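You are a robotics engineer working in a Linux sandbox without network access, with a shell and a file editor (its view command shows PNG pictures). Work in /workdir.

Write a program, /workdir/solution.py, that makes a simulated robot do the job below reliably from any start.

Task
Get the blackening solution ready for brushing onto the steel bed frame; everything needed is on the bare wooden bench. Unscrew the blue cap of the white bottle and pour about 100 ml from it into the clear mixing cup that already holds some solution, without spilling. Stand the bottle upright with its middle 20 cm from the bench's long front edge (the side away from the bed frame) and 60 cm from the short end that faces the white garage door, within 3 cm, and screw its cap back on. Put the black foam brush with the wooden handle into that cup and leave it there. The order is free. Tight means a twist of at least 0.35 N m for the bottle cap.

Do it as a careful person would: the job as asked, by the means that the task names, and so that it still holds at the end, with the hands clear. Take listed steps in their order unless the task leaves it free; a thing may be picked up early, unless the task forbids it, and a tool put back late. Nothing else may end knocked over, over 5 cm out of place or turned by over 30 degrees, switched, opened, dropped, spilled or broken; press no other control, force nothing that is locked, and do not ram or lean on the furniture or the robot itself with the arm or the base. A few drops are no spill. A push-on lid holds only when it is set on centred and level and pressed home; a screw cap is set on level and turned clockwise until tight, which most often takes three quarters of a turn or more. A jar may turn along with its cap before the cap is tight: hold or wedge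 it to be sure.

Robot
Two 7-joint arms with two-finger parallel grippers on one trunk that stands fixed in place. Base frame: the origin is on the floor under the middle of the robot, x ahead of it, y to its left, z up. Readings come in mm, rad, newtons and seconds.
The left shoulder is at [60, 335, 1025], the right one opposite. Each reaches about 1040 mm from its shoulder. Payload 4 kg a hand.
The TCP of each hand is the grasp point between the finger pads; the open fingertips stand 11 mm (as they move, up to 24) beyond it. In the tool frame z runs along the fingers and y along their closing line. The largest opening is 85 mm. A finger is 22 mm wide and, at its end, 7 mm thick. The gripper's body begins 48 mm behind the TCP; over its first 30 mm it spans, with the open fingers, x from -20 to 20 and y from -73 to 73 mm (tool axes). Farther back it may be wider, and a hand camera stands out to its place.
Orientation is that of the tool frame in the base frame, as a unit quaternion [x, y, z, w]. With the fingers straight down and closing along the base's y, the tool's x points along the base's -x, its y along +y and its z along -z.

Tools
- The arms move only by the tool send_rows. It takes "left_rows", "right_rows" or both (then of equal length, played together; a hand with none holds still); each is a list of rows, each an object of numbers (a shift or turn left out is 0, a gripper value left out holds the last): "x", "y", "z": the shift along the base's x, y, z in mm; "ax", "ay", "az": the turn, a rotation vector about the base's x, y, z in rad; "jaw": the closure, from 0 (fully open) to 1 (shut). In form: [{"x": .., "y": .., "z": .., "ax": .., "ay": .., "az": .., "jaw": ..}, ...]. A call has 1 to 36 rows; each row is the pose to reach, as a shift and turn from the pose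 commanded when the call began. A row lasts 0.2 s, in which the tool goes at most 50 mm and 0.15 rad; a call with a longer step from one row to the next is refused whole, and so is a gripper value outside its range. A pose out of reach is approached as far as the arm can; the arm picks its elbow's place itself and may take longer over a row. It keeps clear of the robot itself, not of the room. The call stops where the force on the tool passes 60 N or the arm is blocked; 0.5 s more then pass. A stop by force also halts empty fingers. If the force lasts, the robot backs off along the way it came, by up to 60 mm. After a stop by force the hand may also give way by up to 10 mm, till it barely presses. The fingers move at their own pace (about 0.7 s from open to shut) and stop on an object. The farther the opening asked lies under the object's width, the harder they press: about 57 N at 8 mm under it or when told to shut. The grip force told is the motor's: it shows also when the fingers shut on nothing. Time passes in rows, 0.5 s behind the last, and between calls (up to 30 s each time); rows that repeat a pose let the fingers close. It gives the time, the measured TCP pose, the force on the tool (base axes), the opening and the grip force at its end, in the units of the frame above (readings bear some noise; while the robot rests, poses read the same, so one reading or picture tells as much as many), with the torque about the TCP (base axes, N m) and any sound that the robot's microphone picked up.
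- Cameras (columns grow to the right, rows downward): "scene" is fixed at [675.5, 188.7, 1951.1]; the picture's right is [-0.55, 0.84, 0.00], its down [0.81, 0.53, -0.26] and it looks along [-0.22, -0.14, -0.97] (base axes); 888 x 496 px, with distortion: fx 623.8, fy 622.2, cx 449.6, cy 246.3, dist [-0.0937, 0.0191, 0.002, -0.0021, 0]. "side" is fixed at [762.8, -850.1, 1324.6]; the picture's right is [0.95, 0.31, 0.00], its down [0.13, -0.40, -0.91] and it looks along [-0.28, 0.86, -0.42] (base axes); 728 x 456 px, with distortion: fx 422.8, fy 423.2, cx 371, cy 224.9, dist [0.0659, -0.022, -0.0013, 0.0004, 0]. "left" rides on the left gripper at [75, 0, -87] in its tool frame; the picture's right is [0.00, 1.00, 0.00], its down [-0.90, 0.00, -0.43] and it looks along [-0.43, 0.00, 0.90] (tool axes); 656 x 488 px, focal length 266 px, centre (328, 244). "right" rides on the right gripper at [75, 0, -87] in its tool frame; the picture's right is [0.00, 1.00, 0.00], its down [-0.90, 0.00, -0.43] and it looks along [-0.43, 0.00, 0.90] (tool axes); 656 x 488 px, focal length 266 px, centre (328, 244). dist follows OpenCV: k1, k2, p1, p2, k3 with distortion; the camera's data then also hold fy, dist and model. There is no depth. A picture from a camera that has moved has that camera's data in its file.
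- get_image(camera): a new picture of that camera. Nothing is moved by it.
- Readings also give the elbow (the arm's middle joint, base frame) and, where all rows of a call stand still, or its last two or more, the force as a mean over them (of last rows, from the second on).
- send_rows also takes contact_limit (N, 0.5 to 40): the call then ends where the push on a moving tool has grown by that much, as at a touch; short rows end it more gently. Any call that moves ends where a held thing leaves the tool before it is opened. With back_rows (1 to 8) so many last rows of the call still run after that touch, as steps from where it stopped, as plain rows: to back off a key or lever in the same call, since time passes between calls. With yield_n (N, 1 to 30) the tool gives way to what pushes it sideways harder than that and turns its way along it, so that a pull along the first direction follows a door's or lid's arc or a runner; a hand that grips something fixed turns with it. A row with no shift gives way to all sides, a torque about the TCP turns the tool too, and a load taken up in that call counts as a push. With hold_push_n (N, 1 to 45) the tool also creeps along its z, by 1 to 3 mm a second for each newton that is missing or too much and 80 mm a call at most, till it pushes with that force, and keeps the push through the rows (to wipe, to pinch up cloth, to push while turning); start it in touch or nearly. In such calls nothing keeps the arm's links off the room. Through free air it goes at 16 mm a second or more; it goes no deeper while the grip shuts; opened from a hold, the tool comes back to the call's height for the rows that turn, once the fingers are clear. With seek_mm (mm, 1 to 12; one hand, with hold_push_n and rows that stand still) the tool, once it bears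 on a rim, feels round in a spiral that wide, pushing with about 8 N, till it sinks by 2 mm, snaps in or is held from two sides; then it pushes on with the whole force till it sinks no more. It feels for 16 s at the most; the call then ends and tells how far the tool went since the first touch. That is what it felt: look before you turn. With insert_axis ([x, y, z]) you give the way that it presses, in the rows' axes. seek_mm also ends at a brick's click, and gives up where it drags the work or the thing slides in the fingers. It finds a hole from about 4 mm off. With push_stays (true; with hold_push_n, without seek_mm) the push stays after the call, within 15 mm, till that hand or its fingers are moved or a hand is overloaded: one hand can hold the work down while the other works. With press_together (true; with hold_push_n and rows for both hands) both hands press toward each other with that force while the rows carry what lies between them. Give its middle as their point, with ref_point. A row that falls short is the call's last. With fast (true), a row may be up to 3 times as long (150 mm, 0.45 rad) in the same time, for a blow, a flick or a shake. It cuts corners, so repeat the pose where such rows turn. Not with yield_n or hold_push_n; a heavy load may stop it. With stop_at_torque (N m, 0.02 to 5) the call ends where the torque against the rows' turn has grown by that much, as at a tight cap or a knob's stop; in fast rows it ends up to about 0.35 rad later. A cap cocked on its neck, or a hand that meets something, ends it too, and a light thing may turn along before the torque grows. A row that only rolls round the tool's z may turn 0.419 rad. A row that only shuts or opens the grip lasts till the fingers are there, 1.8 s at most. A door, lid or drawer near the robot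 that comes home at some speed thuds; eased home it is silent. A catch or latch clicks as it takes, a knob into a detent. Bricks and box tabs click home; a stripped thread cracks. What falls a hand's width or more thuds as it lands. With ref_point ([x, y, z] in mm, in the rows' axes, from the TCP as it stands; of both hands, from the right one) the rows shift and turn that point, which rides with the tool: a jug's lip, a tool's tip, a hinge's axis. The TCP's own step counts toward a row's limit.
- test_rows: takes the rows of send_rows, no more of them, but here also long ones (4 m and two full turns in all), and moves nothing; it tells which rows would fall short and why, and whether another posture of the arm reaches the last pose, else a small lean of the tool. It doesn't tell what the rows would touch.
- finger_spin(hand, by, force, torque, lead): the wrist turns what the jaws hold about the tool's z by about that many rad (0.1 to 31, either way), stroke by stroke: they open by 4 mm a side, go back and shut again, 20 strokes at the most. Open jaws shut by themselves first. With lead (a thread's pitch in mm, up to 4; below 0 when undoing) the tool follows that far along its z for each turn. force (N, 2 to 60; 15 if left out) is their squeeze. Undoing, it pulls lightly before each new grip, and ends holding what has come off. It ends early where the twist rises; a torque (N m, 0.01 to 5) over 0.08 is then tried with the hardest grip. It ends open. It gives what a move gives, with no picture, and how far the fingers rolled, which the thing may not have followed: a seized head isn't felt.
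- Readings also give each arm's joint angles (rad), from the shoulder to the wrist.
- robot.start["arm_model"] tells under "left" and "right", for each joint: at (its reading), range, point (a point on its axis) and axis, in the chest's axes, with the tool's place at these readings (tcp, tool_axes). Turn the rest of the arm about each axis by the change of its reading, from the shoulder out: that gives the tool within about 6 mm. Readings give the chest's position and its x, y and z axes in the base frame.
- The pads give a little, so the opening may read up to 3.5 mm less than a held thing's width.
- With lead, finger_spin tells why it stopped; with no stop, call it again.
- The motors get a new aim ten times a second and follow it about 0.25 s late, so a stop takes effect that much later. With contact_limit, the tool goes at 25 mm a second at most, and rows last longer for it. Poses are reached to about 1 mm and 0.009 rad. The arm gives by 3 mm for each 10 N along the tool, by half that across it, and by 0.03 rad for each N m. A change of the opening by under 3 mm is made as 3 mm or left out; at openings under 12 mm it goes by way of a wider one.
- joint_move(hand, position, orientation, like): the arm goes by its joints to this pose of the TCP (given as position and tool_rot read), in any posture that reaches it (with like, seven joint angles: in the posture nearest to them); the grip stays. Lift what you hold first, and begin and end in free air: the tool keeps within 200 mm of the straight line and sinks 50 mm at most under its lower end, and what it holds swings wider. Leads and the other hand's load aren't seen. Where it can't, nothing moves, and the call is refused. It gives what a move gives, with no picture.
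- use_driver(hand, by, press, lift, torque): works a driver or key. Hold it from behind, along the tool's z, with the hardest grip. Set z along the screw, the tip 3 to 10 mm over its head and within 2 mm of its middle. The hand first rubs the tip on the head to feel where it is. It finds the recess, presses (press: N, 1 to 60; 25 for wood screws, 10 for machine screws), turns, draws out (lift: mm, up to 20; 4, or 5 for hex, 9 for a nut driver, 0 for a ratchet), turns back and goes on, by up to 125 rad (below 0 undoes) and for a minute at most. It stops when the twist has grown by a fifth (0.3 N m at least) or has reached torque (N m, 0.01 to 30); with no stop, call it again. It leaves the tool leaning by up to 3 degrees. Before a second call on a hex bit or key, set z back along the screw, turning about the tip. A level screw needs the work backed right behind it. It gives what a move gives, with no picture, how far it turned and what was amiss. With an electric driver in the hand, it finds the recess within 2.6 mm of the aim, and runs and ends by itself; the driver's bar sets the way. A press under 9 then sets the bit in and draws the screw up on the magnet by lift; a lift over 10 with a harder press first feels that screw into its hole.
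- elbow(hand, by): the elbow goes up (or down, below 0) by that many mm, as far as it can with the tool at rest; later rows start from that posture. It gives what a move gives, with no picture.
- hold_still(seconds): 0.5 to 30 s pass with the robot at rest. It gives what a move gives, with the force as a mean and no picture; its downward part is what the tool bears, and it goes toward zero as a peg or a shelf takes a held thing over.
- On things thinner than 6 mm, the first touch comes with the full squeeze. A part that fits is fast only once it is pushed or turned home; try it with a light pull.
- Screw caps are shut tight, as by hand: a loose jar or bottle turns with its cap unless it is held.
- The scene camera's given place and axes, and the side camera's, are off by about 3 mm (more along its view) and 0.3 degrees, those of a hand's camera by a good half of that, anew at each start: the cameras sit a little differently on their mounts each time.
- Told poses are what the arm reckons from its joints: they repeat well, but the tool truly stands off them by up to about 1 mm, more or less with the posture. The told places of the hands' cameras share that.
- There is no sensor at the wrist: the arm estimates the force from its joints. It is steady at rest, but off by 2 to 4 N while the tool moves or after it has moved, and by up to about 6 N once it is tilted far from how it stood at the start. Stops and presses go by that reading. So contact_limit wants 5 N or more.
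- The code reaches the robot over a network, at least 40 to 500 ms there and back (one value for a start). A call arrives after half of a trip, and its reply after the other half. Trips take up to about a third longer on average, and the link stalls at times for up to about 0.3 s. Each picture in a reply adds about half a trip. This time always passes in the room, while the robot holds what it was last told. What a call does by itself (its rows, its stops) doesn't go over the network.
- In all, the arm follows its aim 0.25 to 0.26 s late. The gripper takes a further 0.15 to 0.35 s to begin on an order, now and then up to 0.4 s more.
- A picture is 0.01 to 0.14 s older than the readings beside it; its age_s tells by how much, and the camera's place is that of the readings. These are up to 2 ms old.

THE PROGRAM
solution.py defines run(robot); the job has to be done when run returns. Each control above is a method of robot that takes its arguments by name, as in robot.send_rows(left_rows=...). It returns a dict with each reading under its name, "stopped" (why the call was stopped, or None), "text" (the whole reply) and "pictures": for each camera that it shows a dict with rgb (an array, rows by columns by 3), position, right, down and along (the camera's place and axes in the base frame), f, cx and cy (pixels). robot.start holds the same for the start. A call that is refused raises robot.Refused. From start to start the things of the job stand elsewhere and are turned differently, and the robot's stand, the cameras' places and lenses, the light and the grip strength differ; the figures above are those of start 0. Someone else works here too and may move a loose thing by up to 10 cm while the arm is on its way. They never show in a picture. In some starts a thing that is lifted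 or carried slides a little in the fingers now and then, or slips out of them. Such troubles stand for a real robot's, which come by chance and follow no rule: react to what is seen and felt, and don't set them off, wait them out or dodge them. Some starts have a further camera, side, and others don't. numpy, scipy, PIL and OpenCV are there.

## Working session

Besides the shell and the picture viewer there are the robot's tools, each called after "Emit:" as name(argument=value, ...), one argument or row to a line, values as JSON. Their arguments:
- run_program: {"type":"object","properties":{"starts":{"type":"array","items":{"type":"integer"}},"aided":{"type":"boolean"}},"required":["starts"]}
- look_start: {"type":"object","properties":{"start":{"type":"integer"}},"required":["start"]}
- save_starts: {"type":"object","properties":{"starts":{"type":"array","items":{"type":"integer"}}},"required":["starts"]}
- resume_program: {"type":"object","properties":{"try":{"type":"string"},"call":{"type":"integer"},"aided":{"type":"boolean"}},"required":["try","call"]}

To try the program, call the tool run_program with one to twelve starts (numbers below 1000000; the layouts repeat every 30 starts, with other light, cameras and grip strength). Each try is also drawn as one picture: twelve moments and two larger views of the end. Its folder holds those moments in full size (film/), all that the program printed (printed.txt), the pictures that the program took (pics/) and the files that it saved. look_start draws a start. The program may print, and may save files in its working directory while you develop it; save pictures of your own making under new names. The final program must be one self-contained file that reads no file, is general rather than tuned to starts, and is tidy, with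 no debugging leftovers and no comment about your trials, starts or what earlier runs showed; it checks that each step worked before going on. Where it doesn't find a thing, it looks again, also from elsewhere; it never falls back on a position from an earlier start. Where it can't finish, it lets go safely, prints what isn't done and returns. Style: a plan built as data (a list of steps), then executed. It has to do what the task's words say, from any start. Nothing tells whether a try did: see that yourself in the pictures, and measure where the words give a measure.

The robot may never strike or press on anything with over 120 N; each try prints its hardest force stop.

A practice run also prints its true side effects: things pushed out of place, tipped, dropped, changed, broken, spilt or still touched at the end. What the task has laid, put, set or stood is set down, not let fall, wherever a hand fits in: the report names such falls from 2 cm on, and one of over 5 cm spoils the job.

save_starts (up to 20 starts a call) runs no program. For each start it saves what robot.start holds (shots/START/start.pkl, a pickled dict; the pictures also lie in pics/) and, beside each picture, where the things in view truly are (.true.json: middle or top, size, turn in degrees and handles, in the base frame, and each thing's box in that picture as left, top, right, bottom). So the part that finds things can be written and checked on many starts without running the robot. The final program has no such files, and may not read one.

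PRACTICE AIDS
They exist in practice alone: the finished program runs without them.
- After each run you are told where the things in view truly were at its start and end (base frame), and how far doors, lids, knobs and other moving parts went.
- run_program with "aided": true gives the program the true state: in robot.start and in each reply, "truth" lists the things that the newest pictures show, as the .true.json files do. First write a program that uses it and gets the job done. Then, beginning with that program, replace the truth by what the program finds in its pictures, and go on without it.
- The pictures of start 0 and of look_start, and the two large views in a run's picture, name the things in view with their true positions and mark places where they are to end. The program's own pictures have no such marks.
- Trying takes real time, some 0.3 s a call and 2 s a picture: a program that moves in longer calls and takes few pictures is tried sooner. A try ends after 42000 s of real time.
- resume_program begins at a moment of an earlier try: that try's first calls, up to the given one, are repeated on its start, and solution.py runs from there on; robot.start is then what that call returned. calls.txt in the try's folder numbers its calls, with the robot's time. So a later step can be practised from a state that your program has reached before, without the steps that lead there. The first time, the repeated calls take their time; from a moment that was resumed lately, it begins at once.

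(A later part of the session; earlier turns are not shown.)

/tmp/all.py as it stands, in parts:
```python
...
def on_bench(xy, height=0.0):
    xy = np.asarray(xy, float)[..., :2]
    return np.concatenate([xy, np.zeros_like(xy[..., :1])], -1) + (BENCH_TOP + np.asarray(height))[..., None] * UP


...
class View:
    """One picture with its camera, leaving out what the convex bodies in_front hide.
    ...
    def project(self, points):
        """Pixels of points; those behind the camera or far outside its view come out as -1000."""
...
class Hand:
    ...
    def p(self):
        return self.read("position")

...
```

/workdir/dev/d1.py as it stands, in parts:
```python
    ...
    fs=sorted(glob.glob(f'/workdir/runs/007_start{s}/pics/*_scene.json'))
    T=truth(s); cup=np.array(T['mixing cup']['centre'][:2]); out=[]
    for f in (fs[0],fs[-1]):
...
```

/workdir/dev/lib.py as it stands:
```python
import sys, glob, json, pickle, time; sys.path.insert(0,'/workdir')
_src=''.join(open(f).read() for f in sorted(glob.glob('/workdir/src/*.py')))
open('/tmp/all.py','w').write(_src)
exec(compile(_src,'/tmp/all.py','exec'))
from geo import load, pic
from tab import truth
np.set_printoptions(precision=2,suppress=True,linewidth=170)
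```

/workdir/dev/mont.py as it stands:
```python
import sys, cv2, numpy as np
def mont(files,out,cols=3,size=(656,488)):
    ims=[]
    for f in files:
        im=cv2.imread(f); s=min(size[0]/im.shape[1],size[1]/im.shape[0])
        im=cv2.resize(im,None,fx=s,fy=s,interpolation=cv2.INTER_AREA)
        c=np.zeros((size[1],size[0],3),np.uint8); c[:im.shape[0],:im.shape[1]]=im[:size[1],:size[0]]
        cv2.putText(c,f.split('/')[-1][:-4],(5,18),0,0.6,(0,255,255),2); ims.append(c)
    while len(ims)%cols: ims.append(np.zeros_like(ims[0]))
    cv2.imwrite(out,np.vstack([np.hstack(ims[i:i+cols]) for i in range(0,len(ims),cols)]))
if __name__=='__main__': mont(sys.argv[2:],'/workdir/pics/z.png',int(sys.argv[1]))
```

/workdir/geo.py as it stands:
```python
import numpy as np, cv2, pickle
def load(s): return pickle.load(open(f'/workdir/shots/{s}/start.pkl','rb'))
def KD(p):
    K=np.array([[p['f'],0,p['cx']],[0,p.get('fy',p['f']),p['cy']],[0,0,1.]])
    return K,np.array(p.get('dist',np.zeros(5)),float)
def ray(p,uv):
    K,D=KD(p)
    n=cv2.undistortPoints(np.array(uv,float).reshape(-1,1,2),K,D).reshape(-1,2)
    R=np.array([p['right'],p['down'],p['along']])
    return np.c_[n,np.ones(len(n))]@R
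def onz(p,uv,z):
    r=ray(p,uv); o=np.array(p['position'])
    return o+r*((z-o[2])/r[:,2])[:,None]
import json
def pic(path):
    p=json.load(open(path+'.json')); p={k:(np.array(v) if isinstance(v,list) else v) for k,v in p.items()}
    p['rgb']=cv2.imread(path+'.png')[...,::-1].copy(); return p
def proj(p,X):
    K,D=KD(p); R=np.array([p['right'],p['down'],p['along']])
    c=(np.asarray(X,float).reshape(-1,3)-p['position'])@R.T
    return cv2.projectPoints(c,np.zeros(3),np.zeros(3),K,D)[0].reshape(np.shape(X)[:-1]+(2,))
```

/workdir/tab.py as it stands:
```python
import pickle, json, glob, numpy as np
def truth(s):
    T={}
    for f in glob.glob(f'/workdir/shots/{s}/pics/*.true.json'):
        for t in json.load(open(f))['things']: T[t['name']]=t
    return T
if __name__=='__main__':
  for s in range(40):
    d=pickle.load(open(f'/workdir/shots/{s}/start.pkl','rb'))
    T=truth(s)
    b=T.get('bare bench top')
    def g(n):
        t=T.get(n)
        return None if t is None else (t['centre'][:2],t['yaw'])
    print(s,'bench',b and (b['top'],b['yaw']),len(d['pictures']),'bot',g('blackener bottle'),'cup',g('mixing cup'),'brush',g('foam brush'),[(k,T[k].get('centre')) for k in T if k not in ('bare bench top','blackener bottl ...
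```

View /workdir/pics/z.png

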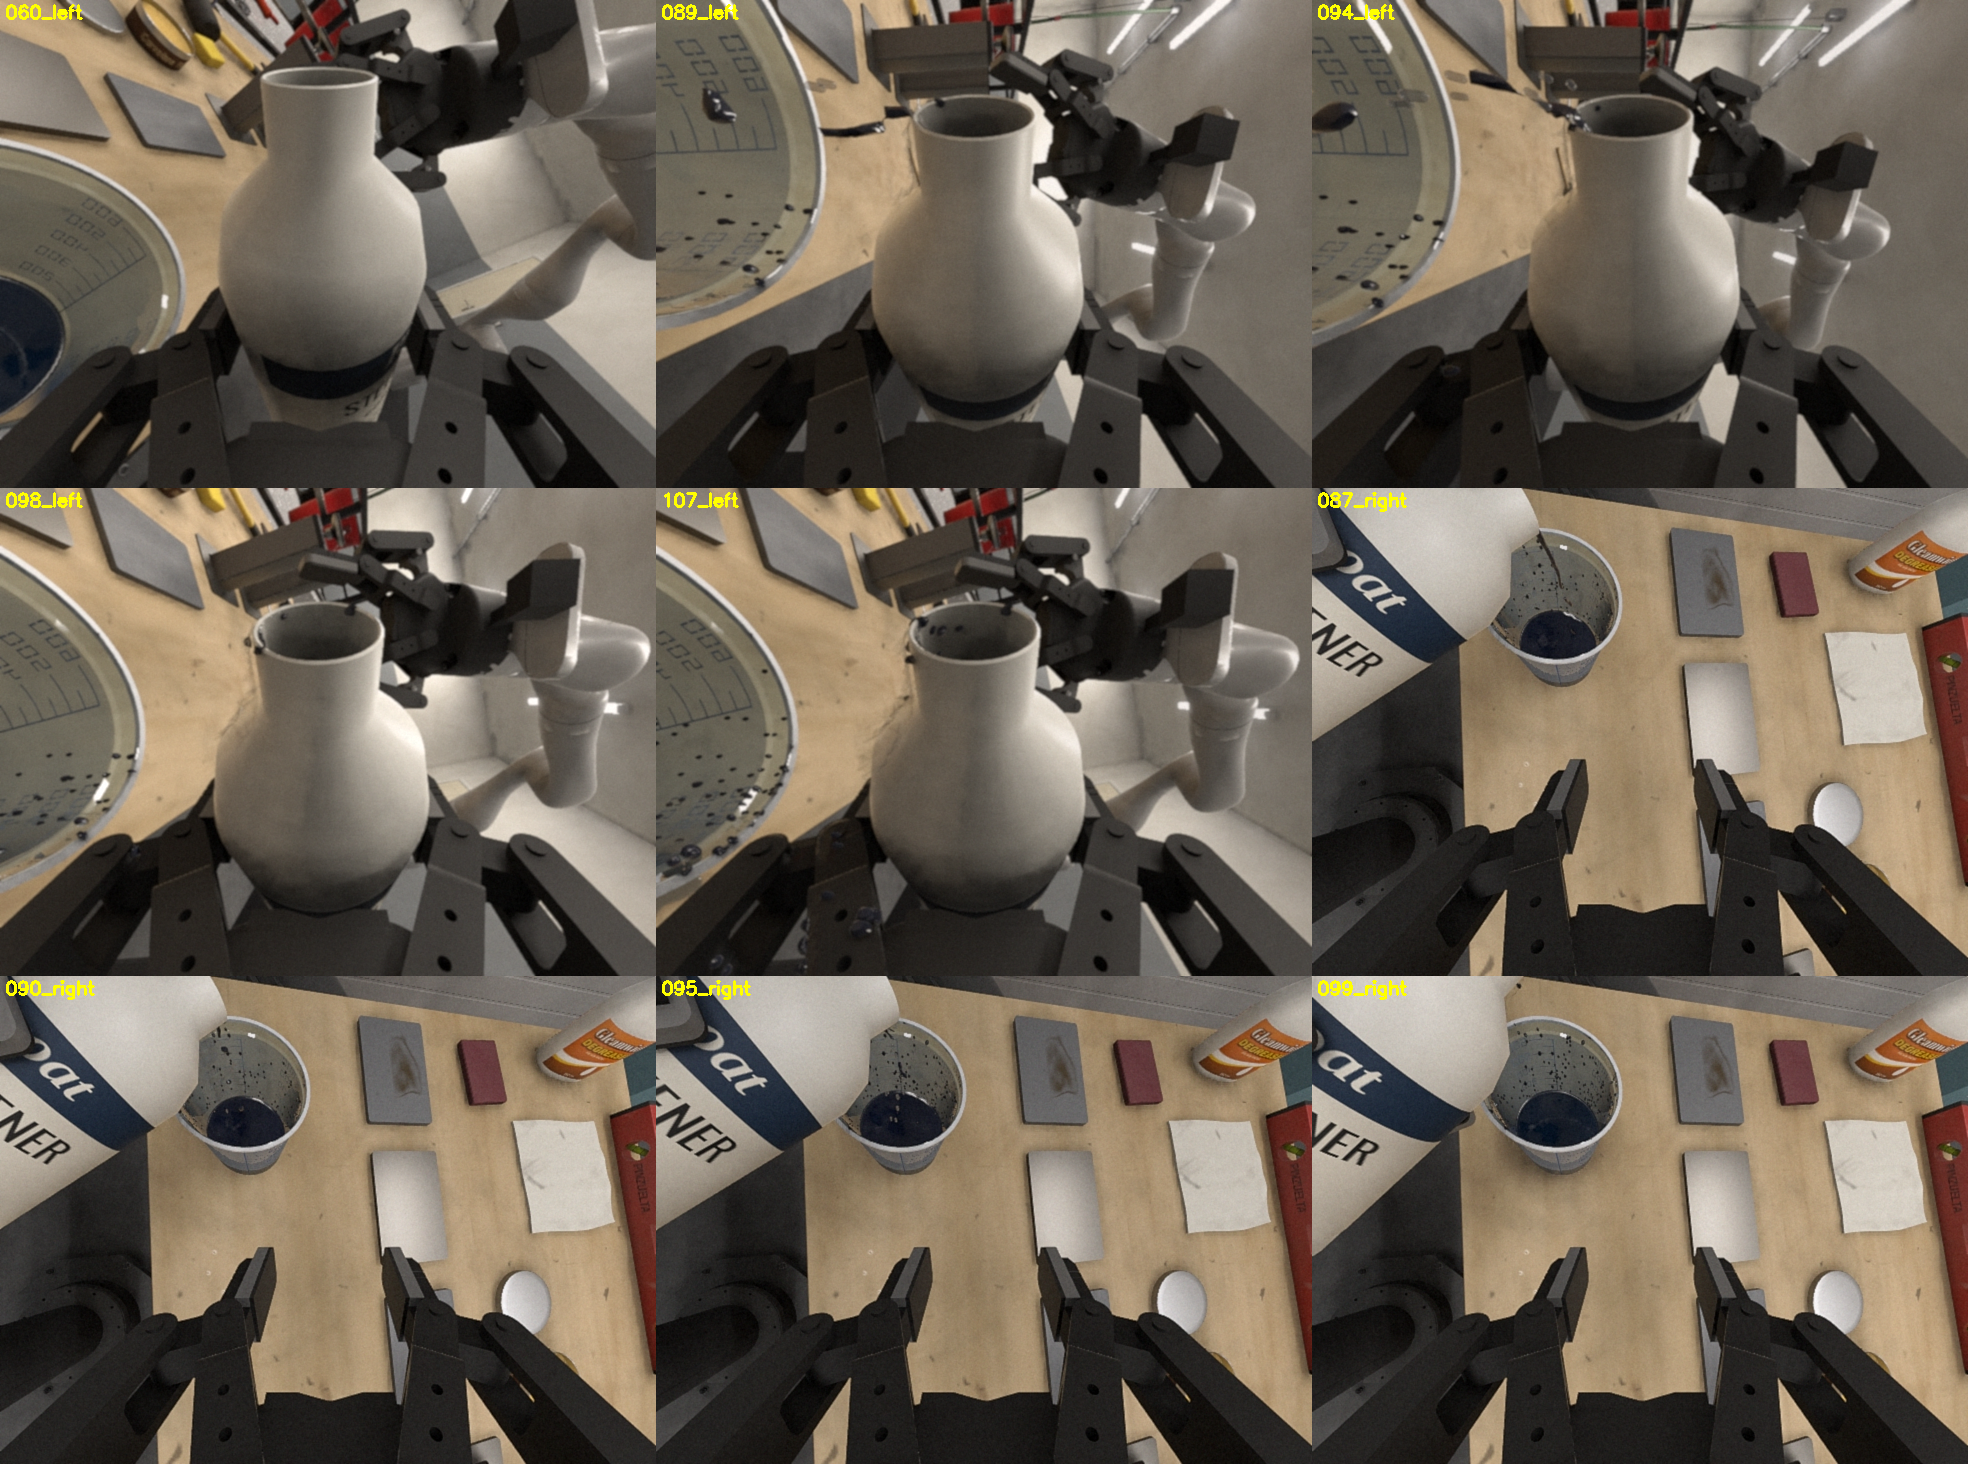

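```bash
cd /workdir && P=runs/008_start0/pics; ls $P/2[89]*.png $P/3*.png | xargs -n1 basename | tr '\n' ' '; echo; sed -n '262,320p' runs/008_start0/calls.txt | cut -c1-50 | paste - - - ; ls runs/008_start7/pics/0[12]*_left.png runs/008_start7/pics/1[3-6]*_left.png | xargs -n1 basename | tr '\n' ' '; for s in 1 8; do grep -E "cap seen|held|cap in hand|dipped|brush|handle|TROUBLE|MOVED|refused|posture|END" runs/008_start$s/notes.txt | cut -c1-150; done
```

```text
280_left.png 284_scene.png 285_scene.png 289_right.png 292_right.png 296_left.png 297_right.png 298_scene.png 300_scene.png 301_scene.png 305_right.png 308_right.png 312_left.png 313_right.png 314_scene.png 316_scene.png 317_scene.png 320_scene.png 324_right.png 327_right.png 337_scene.png 338_right.png 340_scene.png 344_right.png 348_scene.png 349_scene.png 
262 682.7 s send_rows	263 682.9 s get_image	264 683.4 s get_image
265 683.8 s get_image	266 686.1 s send_rows	267 686.4 s get_image
268 686.9 s get_image	269 689.4 s send_rows	270 691.2 s joint_move
271 693.1 s send_rows	272 693.4 s get_image	273 695.7 s send_rows
274 698.3 s send_rows	275 698.5 s get_image	276 701.3 s send_rows
277 703.3 s send_rows	278 704.9 s send_rows	279 705.2 s get_image
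280 705.6 s get_image	281 706.0 s get_image	282 708.4 s send_rows
283 708.6 s get_image	284 709.1 s get_image	285 711.4 s send_rows
286 714.5 s joint_move	287 714.8 s get_image	288 717.1 s send_rows
289 720.3 s joint_move	290 722.0 s send_rows	291 722.3 s get_image
292 724.7 s send_rows	293 727.4 s send_rows	294 727.7 s get_image
295 730.4 s send_rows	296 732.4 s send_rows	297 734.8 s send_rows
298 738.8 s joint_move	299 741.2 s send_rows	300 743.6 s send_rows
301 745.7 s send_rows	302 746.0 s get_image	303 746.7 s get_image
304 751.0 s send_rows	305 751.3 s get_image	306 756.3 s send_rows
307 758.5 s send_rows	308 761.2 s send_rows	309 761.5 s get_image
310 765.5 s joint_move	311 769.3 s joint_move	312 773.1 s joint_move
313 773.4 s get_image	314 774.4 s get_image	
012_left.png 014_left.png 018_left.png 020_left.png 145_left.png 148_left.png 155_left.png 156_left.png 159_left.png t 0 brush far [ 602.6  -278.58    6.13] 0.89
held [0.76 0.5  2.32] 0.68 slid [0. 0. 0.] True
t 25 brush far [ 602.68 -278.66    6.13] 0.89
held [0.24 0.5  2.58] 0.73 slid [-0.52  0.    0.26] True
held [0.   0.7  2.52] 0.71 slid [0. 0. 0.] True
cap seen at [  1.24   0.84 158.64] 0.81
spin {'by': -14.0, 'torque': 1.5, 'lead': -3.0} [ 592.  -139.7  988.4] 32.3 [ 0.05  0.73 -0.63  1.1   0.41  1.42  2.53] fingers rolled: -11.694 | stro
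held [0.36 0.6  2.6 ] 0.71 slid [0.36 0.   0.08] False
cap in hand [-3.5  -0.6   4.58] 0.61 32.3
held [0.36 0.42 2.6 ] 0.73 slid [0.36 0.   0.08] False
t 123 brush far [ 602.78 -278.74    6.13] 0.88
held [0.64 0.68 2.78] 0.65 slid [0.64 0.   0.26] False
held [1.04 0.78 2.7 ] 0.65 slid [1.04 0.   0.18] False
held [0.6  0.6  2.08] 0.66 slid [ 0.6   0.   -0.44] False
held [0.28 0.08 2.  ] 0.66 slid [ 0.28  0.   -0.52] False
held [0.44 0.08 2.32] 0.66 slid [ 0.44  0.   -0.2 ] False
held [-0.16  0.    2.14] 0.66 slid [-0.16  0.   -0.38] False
held [0.8  0.4  2.38] 0.67 slid [ 0.8   0.   -0.14] False
held [1.08 0.1  2.32] 0.65 slid [ 1.08  0.   -0.2 ] False
t 188 brush far [ 605.13 -282.74    6.13] 0.89
held [0.84 0.   3.18] 0.73 slid [0.84 0.   0.66] False
held [0.44 0.6  2.46] 0.71 slid [0. 0. 0.] False
cap in hand [-2.42 -2.78  6.94] 0.65 32.8
cap in hand [-2.12 -1.7   6.52] 0.67 32.8
cap in hand [-3.74 -2.    7.56] 0.66 32.8
seek [ 574.  -108.6  985.4] [-0.5  1.3  0.6] stopped in row 3 (right hand): it sank and bears again, or is held from two sides; the commanded pose is 
cap in hand [-2.68 -1.6   7.28] 0.68 32.8
held [4.44 0.32 6.7 ] 0.65 slid [4.   0.   4.24] True
cap seen at [ -2.61   1.91 158.36] 0.81
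held [1.  0.6 3.1] 0.72 slid [0.56 0.   0.64] True
t 318 brush far [ 605.13 -282.89    6.13] 0.89
held [1.2  0.6  3.22] 0.68 slid [0.76 0.   0.76] True
t 343 ===== put the brush into the cup
t 343 brush far [ 605.16 -282.72    6.13] 0.89
brush direct 0.00 right [-72.     0.    18.35] [ 0.  0. -1.] [1. 0. 0.]
brush near [ 609.04 -281.61    6.14] 0.80
handle [-0.02  0.55  0.05] [ 613.84 -282.41    6.13] 0.3732424711201061
brush width 10.1 [ 537.7 -270.3  826.5]
joint_move refused [ 0.65  0.71 -0.03  0.95 -0.67  0.31 -1.1 ] [ 1.22  1.01 -0.    0.83 -1.4  -1.04 -1.89]
dipped False [ 0.27 -0.07 -0.1 ] 10.1
dipped score 0.06
t 398 brush far [ 832.26 -532.62    1.25] 0.42
t 398 END poured 94
t 0 brush far [ 793.04 -259.21    4.25] 0.88
held [0.2  0.52 0.6 ] 0.69 slid [0. 0. 0.] True
t 26 brush far [ 793.04 -259.21    4.25] 0.88
held [0.8  0.82 0.26] 0.64 slid [ 0.6   0.   -0.34] True
held [ 1.2   0.18 -0.38] 0.66 slid [0. 0. 0.] True
cap seen at [  2.38   0.75 155.15] 0.76
spin {'by': -14.0, 'torque': 1.5, 'lead': -3.0} [ 627.5 -219.9  989. ] 32.7 [-0.05  0.75 -0.55  1.03  0.37  1.45  2.58] fingers rolled: -11.694 | stro
held [ 0.72  0.7  -0.58] 0.67 slid [-0.48  0.   -0.2 ] False
cap in hand [-0.58  2.    1.06] 0.61 32.3
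held [ 0.56  0.82 -0.5 ] 0.68 slid [-0.64  0.   -0.12] False
t 127 brush far [ 793.06 -259.3     4.25] 0.88
held [-0.88 -0.22 -1.58] 0.63 slid [-2.08  0.   -1.2 ] False
held [-1.4   0.32 -1.7 ] 0.63 slid [-2.6   0.   -1.32] False
held [-1.24  0.1  -1.86] 0.65 slid [-2.44  0.   -1.48] False
held [-1.56  0.48 -1.58] 0.61 slid [-2.76  0.   -1.2 ] False
held [-0.88  0.18 -1.22] 0.60 slid [-2.08  0.   -0.84] False
held [-0.64  0.6  -1.3 ] 0.62 slid [-1.84  0.   -0.92] False
held [-0.48  0.4  -1.18] 0.61 slid [-1.68  0.   -0.8 ] False
held [-0.84 -0.3  -0.9 ] 0.62 slid [-2.04  0.   -0.52] False
t 199 brush far [ 798.84 -260.7     4.24] 0.88
held [-1.08 -0.1  -1.14] 0.70 slid [-2.28  0.   -0.76] False
held [ 3.68  0.08 -1.48] 0.60 slid [0. 0. 0.] False
cap in hand [0.9 0.3 4.6] 0.62 32.3
cap in hand [0.7 1.4 4.9] 0.72 32.3
cap in hand [0.3  1.   6.62] 0.72 32.3
seek [ 633.9 -191.3  985.5] [ 0.9 -1.7 -0.9] stopped in row 3 (right hand): it sank and bears again, or is held from two sides; the commanded pose is 
cap in hand [1.1  1.18 4.9 ] 0.67 32.3
held [ 3.48  0.   -1.78] 0.51 slid [-0.2  0.  -0.3] True
cap seen at [  1.98  -2.4  155.62] 0.83
held [ 4.16  0.08 -1.22] 0.64 slid [0.49 0.   0.26] True
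t 335 brush far [ 798.84 -260.64    4.25] 0.88
held [ 4.16 -0.18 -1.4 ] 0.67 slid [0.49 0.   0.08] True
t 362 ===== put the brush into the cup
t 362 brush far [ 798.84 -260.64    4.25] 0.88
brush direct inf left [-77.69   0.    19.61] [ 0.64  0.   -0.77] [0.77 0.   0.64]
brush relay 1.56 right [ 682.69 -310.25    4.25]
brush near [ 799.76 -260.97    4.27] 0.79
handle [0.22 0.35 0.57] [ 798.09 -264.53    4.27] 0.4186330338286602
brush width 9.9 [ 813.2 -232.5  829.3]
t 393 brush far [ 683.14 -309.27    4.21] 0.91
brush direct 0.00 right [-72.     0.    18.35] [ 0.  0. -1.] [1. 0. 0.]
brush near [ 680.41 -315.5     4.22] 0.83
handle [-0.26  0.71  0.75] [ 677.45 -321.53    4.23] 0.4183864672717117
brush width 9.9 [ 714.4 -251.7  826.2]
joint_move refused [ 0.74  0.85  0.1   0.78 -0.5   0.04 -2.08] [ 1.17  1.   -0.    0.85 -1.38 -0.99 -1.91]
posture off [ 1.24  1.    0.19  0.86 -1.52 -0.91 -1.92] [ 1.17  1.   -0.    0.85 -1.38 -0.99 -1.91]
dipped False [ 0.11 -0.22  0.7 ] 9.5
dipped score 0.18
t 456 brush far [ 920.59 -347.25    1.65] 0.46
t 456 END poured 98
```

```bash
cd /workdir && P=runs/008_start0/pics; python3 dev/mont.py 3 $P/292_right.png $P/297_right.png $P/313_right.png $P/338_right.png $P/344_right.png $P/348_scene.png runs/008_start7/pics/020_left.png runs/008_start7/pics/155_left.png runs/008_start7/pics/148_left.png
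```

```text
(no output)
```

View /workdir/pics/z.png

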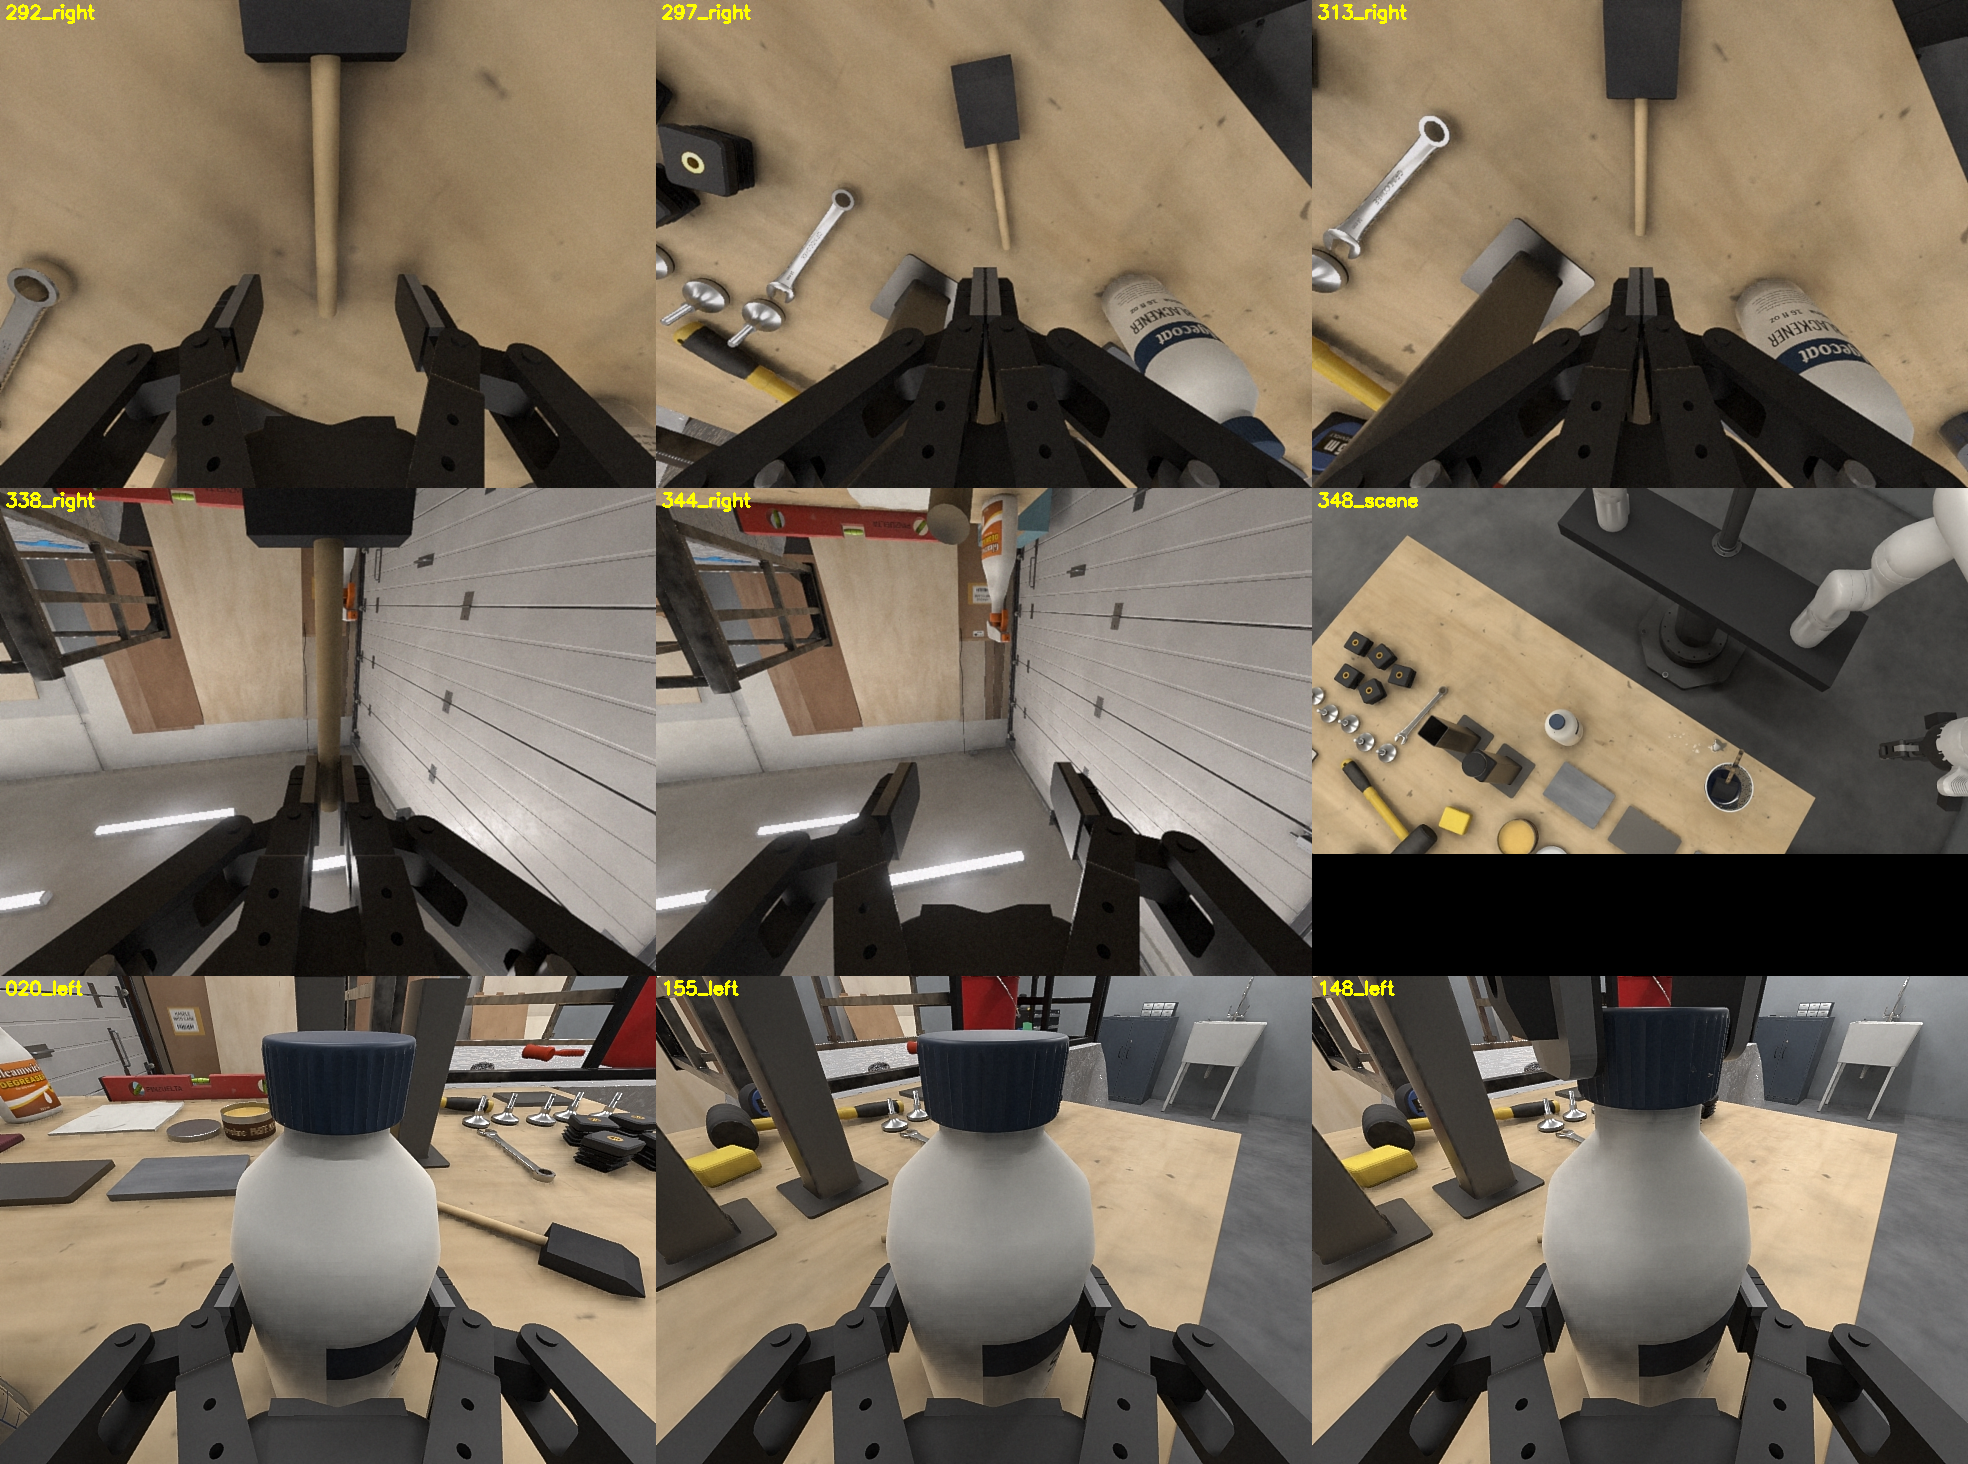

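```bash
cd /workdir/dev && cat crop.py | head -30; python3 - <<'EOF'
from lib import *
ims=[]
for run in ['008_start0','008_start1','008_start7','008_start8']+['007_start%d'%s for s in (0,2,3,4,5,6,10,11)]:
    s=int(run.split('start')[1]); cup=np.array(truth(s)['mixing cup']['centre'][:2])
    f=sorted(glob.glob(f'/workdir/runs/{run}/pics/*_scene.json'))[-1]; p=pic(f[:-5]); v=View(p)
    u=v.project(on_bench(cup,30)); M=np.array([[3.2,0,240-3.2*u[0]],[0,3.2,240-3.2*u[1]]])
    im=cv2.warpAffine(p['rgb'],M,(480,480),flags=cv2.INTER_CUBIC); cv2.putText(im,run,(5,20),0,0.7,(255,255,0),2); ims.append(im)
cv2.imwrite('/workdir/pics/z.png',np.vstack([np.hstack(ims[i:i+4]) for i in (0,4,8)])[...,::-1])
EOF
```

```text
import sys; sys.path.insert(0,'/workdir')
import cv2, numpy as np, glob
from geo import pic, proj
def crops(files, X, half=70, out=260, cols=5, upright=True, name='/workdir/pics/z.png'):
    ims=[]
    for f in files:
        f=f[:-4] if f.endswith('.png') else f
        p=pic(f); X=np.array(X,float); u=proj(p,X); v=proj(p,X+[0,0,5]); d=v-u
        ang=np.degrees(np.arctan2(d[0],-d[1])) if upright else 0
        h=half*p['f']/np.linalg.norm(X-p['position'])
        M=cv2.getRotationMatrix2D((float(u[0]),float(u[1])),ang,out/2/h); M[:,2]+=out/2-u
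        im=cv2.warpAffine(p['rgb'][...,::-1].copy(),M,(out,out),flags=cv2.INTER_CUBIC)
        cv2.putText(im,f.split('/')[-1],(3,14),0,0.45,(0,255,255),1); ims.append(im)
    while len(ims)%cols: ims.append(np.zeros_like(ims[0]))
    cv2.imwrite(name,np.vstack([np.hstack(ims[i:i+cols]) for i in range(0,len(ims),cols)]))
if __name__=='__main__':
    run,cam,a,b=sys.argv[1:5]; X=eval(sys.argv[5]); kw=eval('dict(%s)'%(sys.argv[6] if len(sys.argv)>6 else ''))
    fs=[f for f in sorted(glob.glob(f'/workdir/runs/{run}/pics/*_{cam}.png')) if int(a)<=int(f.split('/')[-1][:3])<=int(b)]
    crops(fs,X,**kw)
```

View /workdir/pics/z.png

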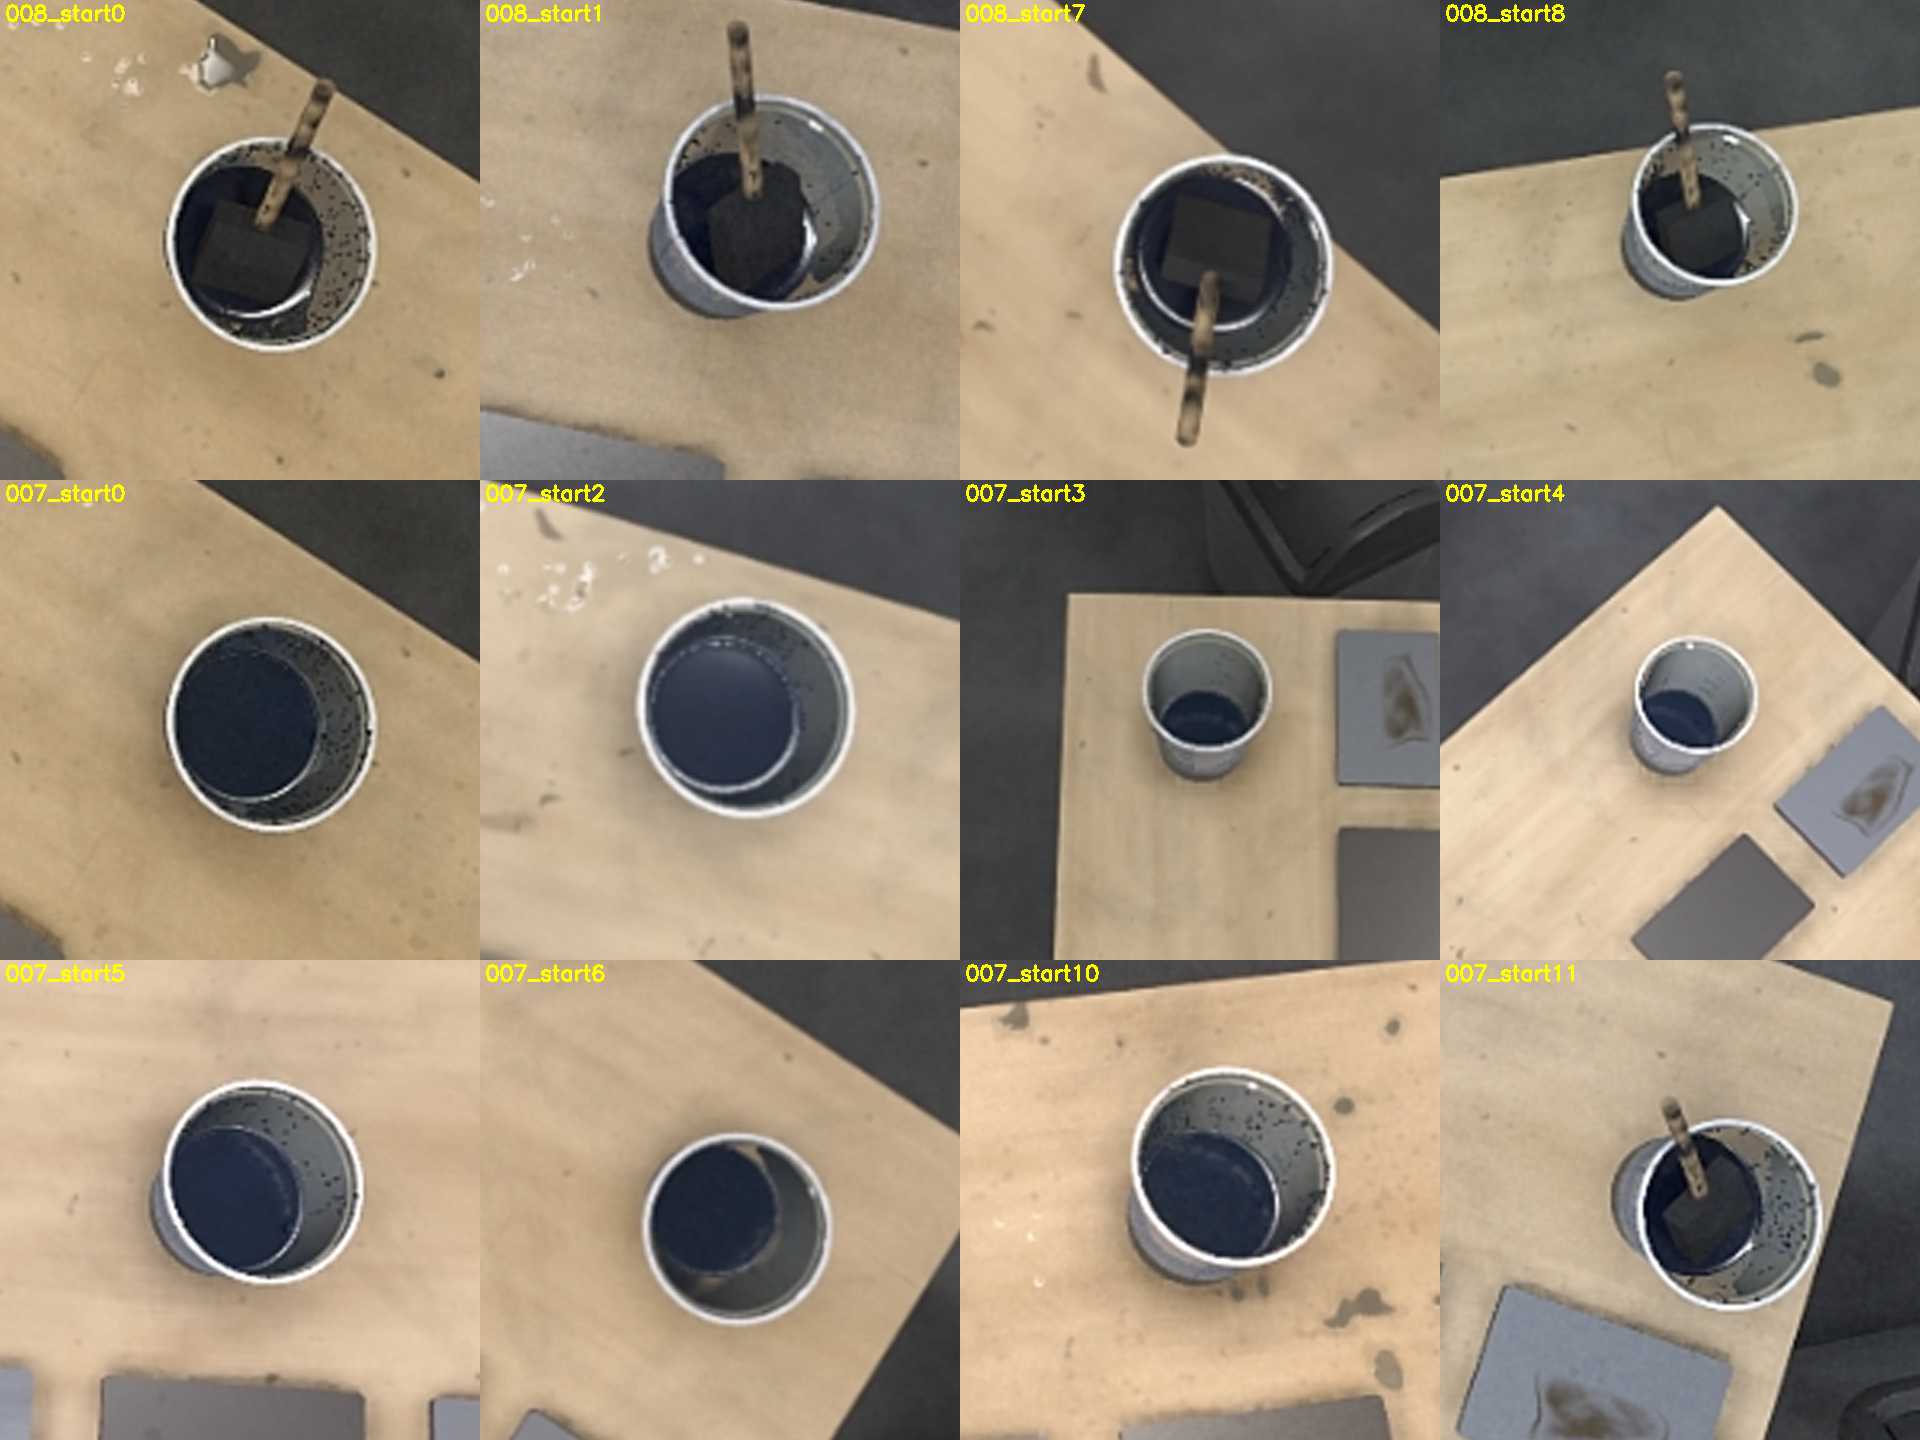

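```bash
cd /workdir && for s in 1 8; do echo == $s; grep -E "tilt" runs/008_start$s/notes.txt | tail -9 | cut -c1-150; done; for s in 0 1 2 3 4 5 6 7 8 9 10 11; do echo == 007 $s; grep -E "tilt" runs/007_start$s/printed.txt | tail -7 | cut -c1-110; done; sed -n '/dipped/p;/brush/p' runs/008_start7/notes.txt | tail -12 | cut -c1-150
```

```text
== 1
t 159.1 tilt 78.2 holds 334 level 22.97 clear 0.60 cup 0.74 ml 1
t 160.4 tilt 80.0 holds 305 level 22.85 clear 0.61 cup 0.74 ml -0
t 161.7 tilt 81.4 holds 282 level 22.95 clear 0.61 cup 0.76 ml 1
t 163.0 tilt 83.3 holds 251 level 25.39 clear 0.57 cup 0.77 ml 13
t 165.4 tilt 83.3 holds 251 level 25.46 clear 0.56 cup 0.78 ml 13
t 172.5 tilt 88.4 holds 166 level 34.90 clear 0.52 cup 0.82 ml 63
t 178.1 tilt 90.8 holds 129 level 42.40 clear 0.51 cup 0.81 ml 104
t 183.6 tilt 74.0 holds 396 level 40.58 clear 0.55 cup 0.75 ml 94
t 187.8 tilt 0.1 holds 531 level 40.41 clear 0.54 cup 0.74 ml 93
== 8
t 169.0 tilt 78.2 holds 334 level 24.10 clear 0.61 cup 0.77 ml -1
t 170.6 tilt 80.2 holds 302 level 24.12 clear 0.61 cup 0.77 ml -1
t 172.1 tilt 81.7 holds 278 level 24.11 clear 0.61 cup 0.77 ml -1
t 173.6 tilt 83.2 holds 253 level 25.83 clear 0.56 cup 0.82 ml 8
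t 176.3 tilt 83.2 holds 253 level 26.56 clear 0.54 cup 0.80 ml 12
t 183.8 tilt 88.6 holds 163 level 39.56 clear 0.48 cup 0.85 ml 82
t 188.9 tilt 89.9 holds 144 level 45.37 clear 0.48 cup 0.83 ml 114
t 194.8 tilt 73.0 holds 408 level 42.54 clear 0.52 cup 0.79 ml 98
t 199.2 tilt 0.0 holds 531 level 42.48 clear 0.52 cup 0.77 ml 98
== 007 0
    t 142.3 tilt 83.2 holds 257 level 24.27 clear 0.56 ml -5.5 cup 0.71
    t 143.9 tilt 84.9 holds 229 level 26.80 clear 0.54 ml 7.0 cup 0.69
    t 145.9 tilt 86.6 holds 201 level 27.13 clear 0.48 ml 8.6 cup 0.72
    t 149.5 tilt 86.6 holds 201 level 31.33 clear 0.48 ml 29.7 cup 0.71
    t 156.9 tilt 90.9 holds 132 level 42.32 clear 0.46 ml 86.5 cup 0.71
    t 162.0 tilt 91.6 holds 121 level 46.18 clear 0.43 ml 107.1 cup 0.68
    t 167.2 tilt 0.4 holds 541 level 45.75 clear 0.42 ml 104.8 cup 0.71
== 007 1
    t 146.7 tilt 83.0 holds 260 level 22.99 clear 0.52 ml 3.8 cup 0.61
    t 148.0 tilt 84.9 holds 230 level 23.05 clear 0.47 ml 4.2 cup 0.59
    t 149.3 tilt 86.9 holds 196 level 26.02 clear 0.38 ml 18.7 cup 0.60
    t 152.4 tilt 86.9 holds 196 level 31.59 clear 0.41 ml 46.6 cup 0.61
    t 158.4 tilt 90.1 holds 145 level 36.75 clear 0.47 ml 73.0 cup 0.57
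    t 163.8 tilt 91.5 holds 123 level 41.31 clear 0.40 ml 96.8 cup 0.58
    t 168.6 tilt 0.5 holds 541 level 42.79 clear 0.49 ml 104.6 cup 0.64
== 007 2
    t 134.9 tilt 79.7 holds 315 level 20.40 clear 0.61 ml 0.8 cup 0.54
    t 136.0 tilt 81.4 holds 288 level 20.27 clear 0.63 ml 0.1 cup 0.56
    t 137.2 tilt 83.5 holds 253 level 23.78 clear 0.55 ml 17.2 cup 0.56
    t 140.1 tilt 83.5 holds 253 level 24.58 clear 0.59 ml 21.1 cup 0.55
    t 146.8 tilt 88.1 holds 177 level 33.85 clear 0.50 ml 67.6 cup 0.58
    t 151.9 tilt 90.1 holds 144 level 40.18 clear 0.49 ml 100.3 cup 0.59
    t 156.3 tilt 0.4 holds 541 level 37.47 clear 0.56 ml 86.2 cup 0.51
== 007 3
== 007 4
== 007 5
    t 195.0 tilt 84.9 holds 230 level 23.19 clear 0.63 ml -1.4 cup 0.44
    t 196.8 tilt 86.5 holds 202 level 23.17 clear 0.62 ml -1.5 cup 0.43
    t 198.4 tilt 88.5 holds 169 level 25.14 clear 0.57 ml 8.1 cup 0.40
    t 202.1 tilt 88.4 holds 172 level 26.59 clear 0.56 ml 15.3 cup 0.41
    t 210.2 tilt 94.1 holds 86 level 41.55 clear 0.51 ml 91.8 cup 0.41
    t 215.3 tilt 94.6 holds 80 level 44.82 clear 0.49 ml 109.1 cup 0.40
    t 220.5 tilt 0.3 holds 541 level 43.13 clear 0.55 ml 100.1 cup 0.30
== 007 6
== 007 7
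    t 121.7 tilt 81.6 holds 284 level 20.22 clear 0.59 ml 0.4 cup 0.69
    t 122.8 tilt 83.2 holds 257 level 20.19 clear 0.59 ml 0.3 cup 0.69
    t 124.0 tilt 84.7 holds 232 level 26.23 clear 0.50 ml 29.8 cup 0.69
    t 126.9 tilt 84.7 holds 232 level 27.17 clear 0.49 ml 34.5 cup 0.69
    t 133.2 tilt 89.1 holds 160 level 36.06 clear 0.51 ml 79.4 cup 0.69
    t 137.9 tilt 90.2 holds 143 level 40.71 clear 0.49 ml 103.6 cup 0.69
    t 142.1 tilt 0.3 holds 541 level 35.63 clear 0.50 ml 77.2 cup 0.61
== 007 8
== 007 9
== 007 10
    t 156.1 tilt 80.0 holds 310 level 22.00 clear 0.61 ml -0.9 cup 0.54
    t 157.9 tilt 81.4 holds 287 level 23.46 clear 0.55 ml 6.3 cup 0.58
    t 160.3 tilt 83.3 holds 256 level 23.98 clear 0.51 ml 8.8 cup 0.60
    t 164.3 tilt 83.3 holds 257 level 27.28 clear 0.49 ml 25.1 cup 0.58
    t 172.2 tilt 87.6 holds 184 level 39.22 clear 0.46 ml 85.9 cup 0.61
    t 178.0 tilt 88.5 holds 169 level 44.37 clear 0.45 ml 113.1 cup 0.61
    t 183.4 tilt 0.3 holds 541 level 41.36 clear 0.50 ml 97.1 cup 0.50
== 007 11
    t 154.4 tilt 81.4 holds 287 level 22.26 clear 0.51 ml -1.3 cup 0.46
    t 156.0 tilt 83.0 holds 261 level 22.22 clear 0.51 ml -1.5 cup 0.47
    t 157.5 tilt 84.9 holds 228 level 24.59 clear 0.46 ml 10.1 cup 0.42
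    t 161.1 tilt 84.9 holds 228 level 26.70 clear 0.42 ml 20.5 cup 0.42
    t 168.6 tilt 89.6 holds 153 level 38.53 clear 0.42 ml 80.6 cup 0.41
    t 174.0 tilt 91.2 holds 127 level 45.65 clear 0.39 ml 118.2 cup 0.42
    t 178.9 tilt 0.1 holds 541 level 42.94 clear 0.45 ml 103.8 cup 0.51
t 468 brush far [ 849.21 -543.84    1.94] 0.40
t 644 brush far [ 849.21 -543.84    1.94] 0.40
t 824 brush far [ 849.21 -543.84    1.94] 0.40
t 1055 brush far [ 692.13 -273.3     3.95] 0.90
t 1080 ===== put the brush into the cup
t 1080 brush far [ 692.13 -273.3     3.95] 0.90
brush direct 0.29 right [-70.01   0.    20.19] [-0.22  0.   -0.97] [-0.97 -0.    0.22]
brush near [ 694.05 -273.53    3.98] 0.81
brush width 10.0 [ 741.5 -221.9  828.4]
dipped False [-0.49  0.17  1.29] 10.0
dipped score 0.35
t 1136 brush far [ 868.24 -488.96    5.36] 0.40
```

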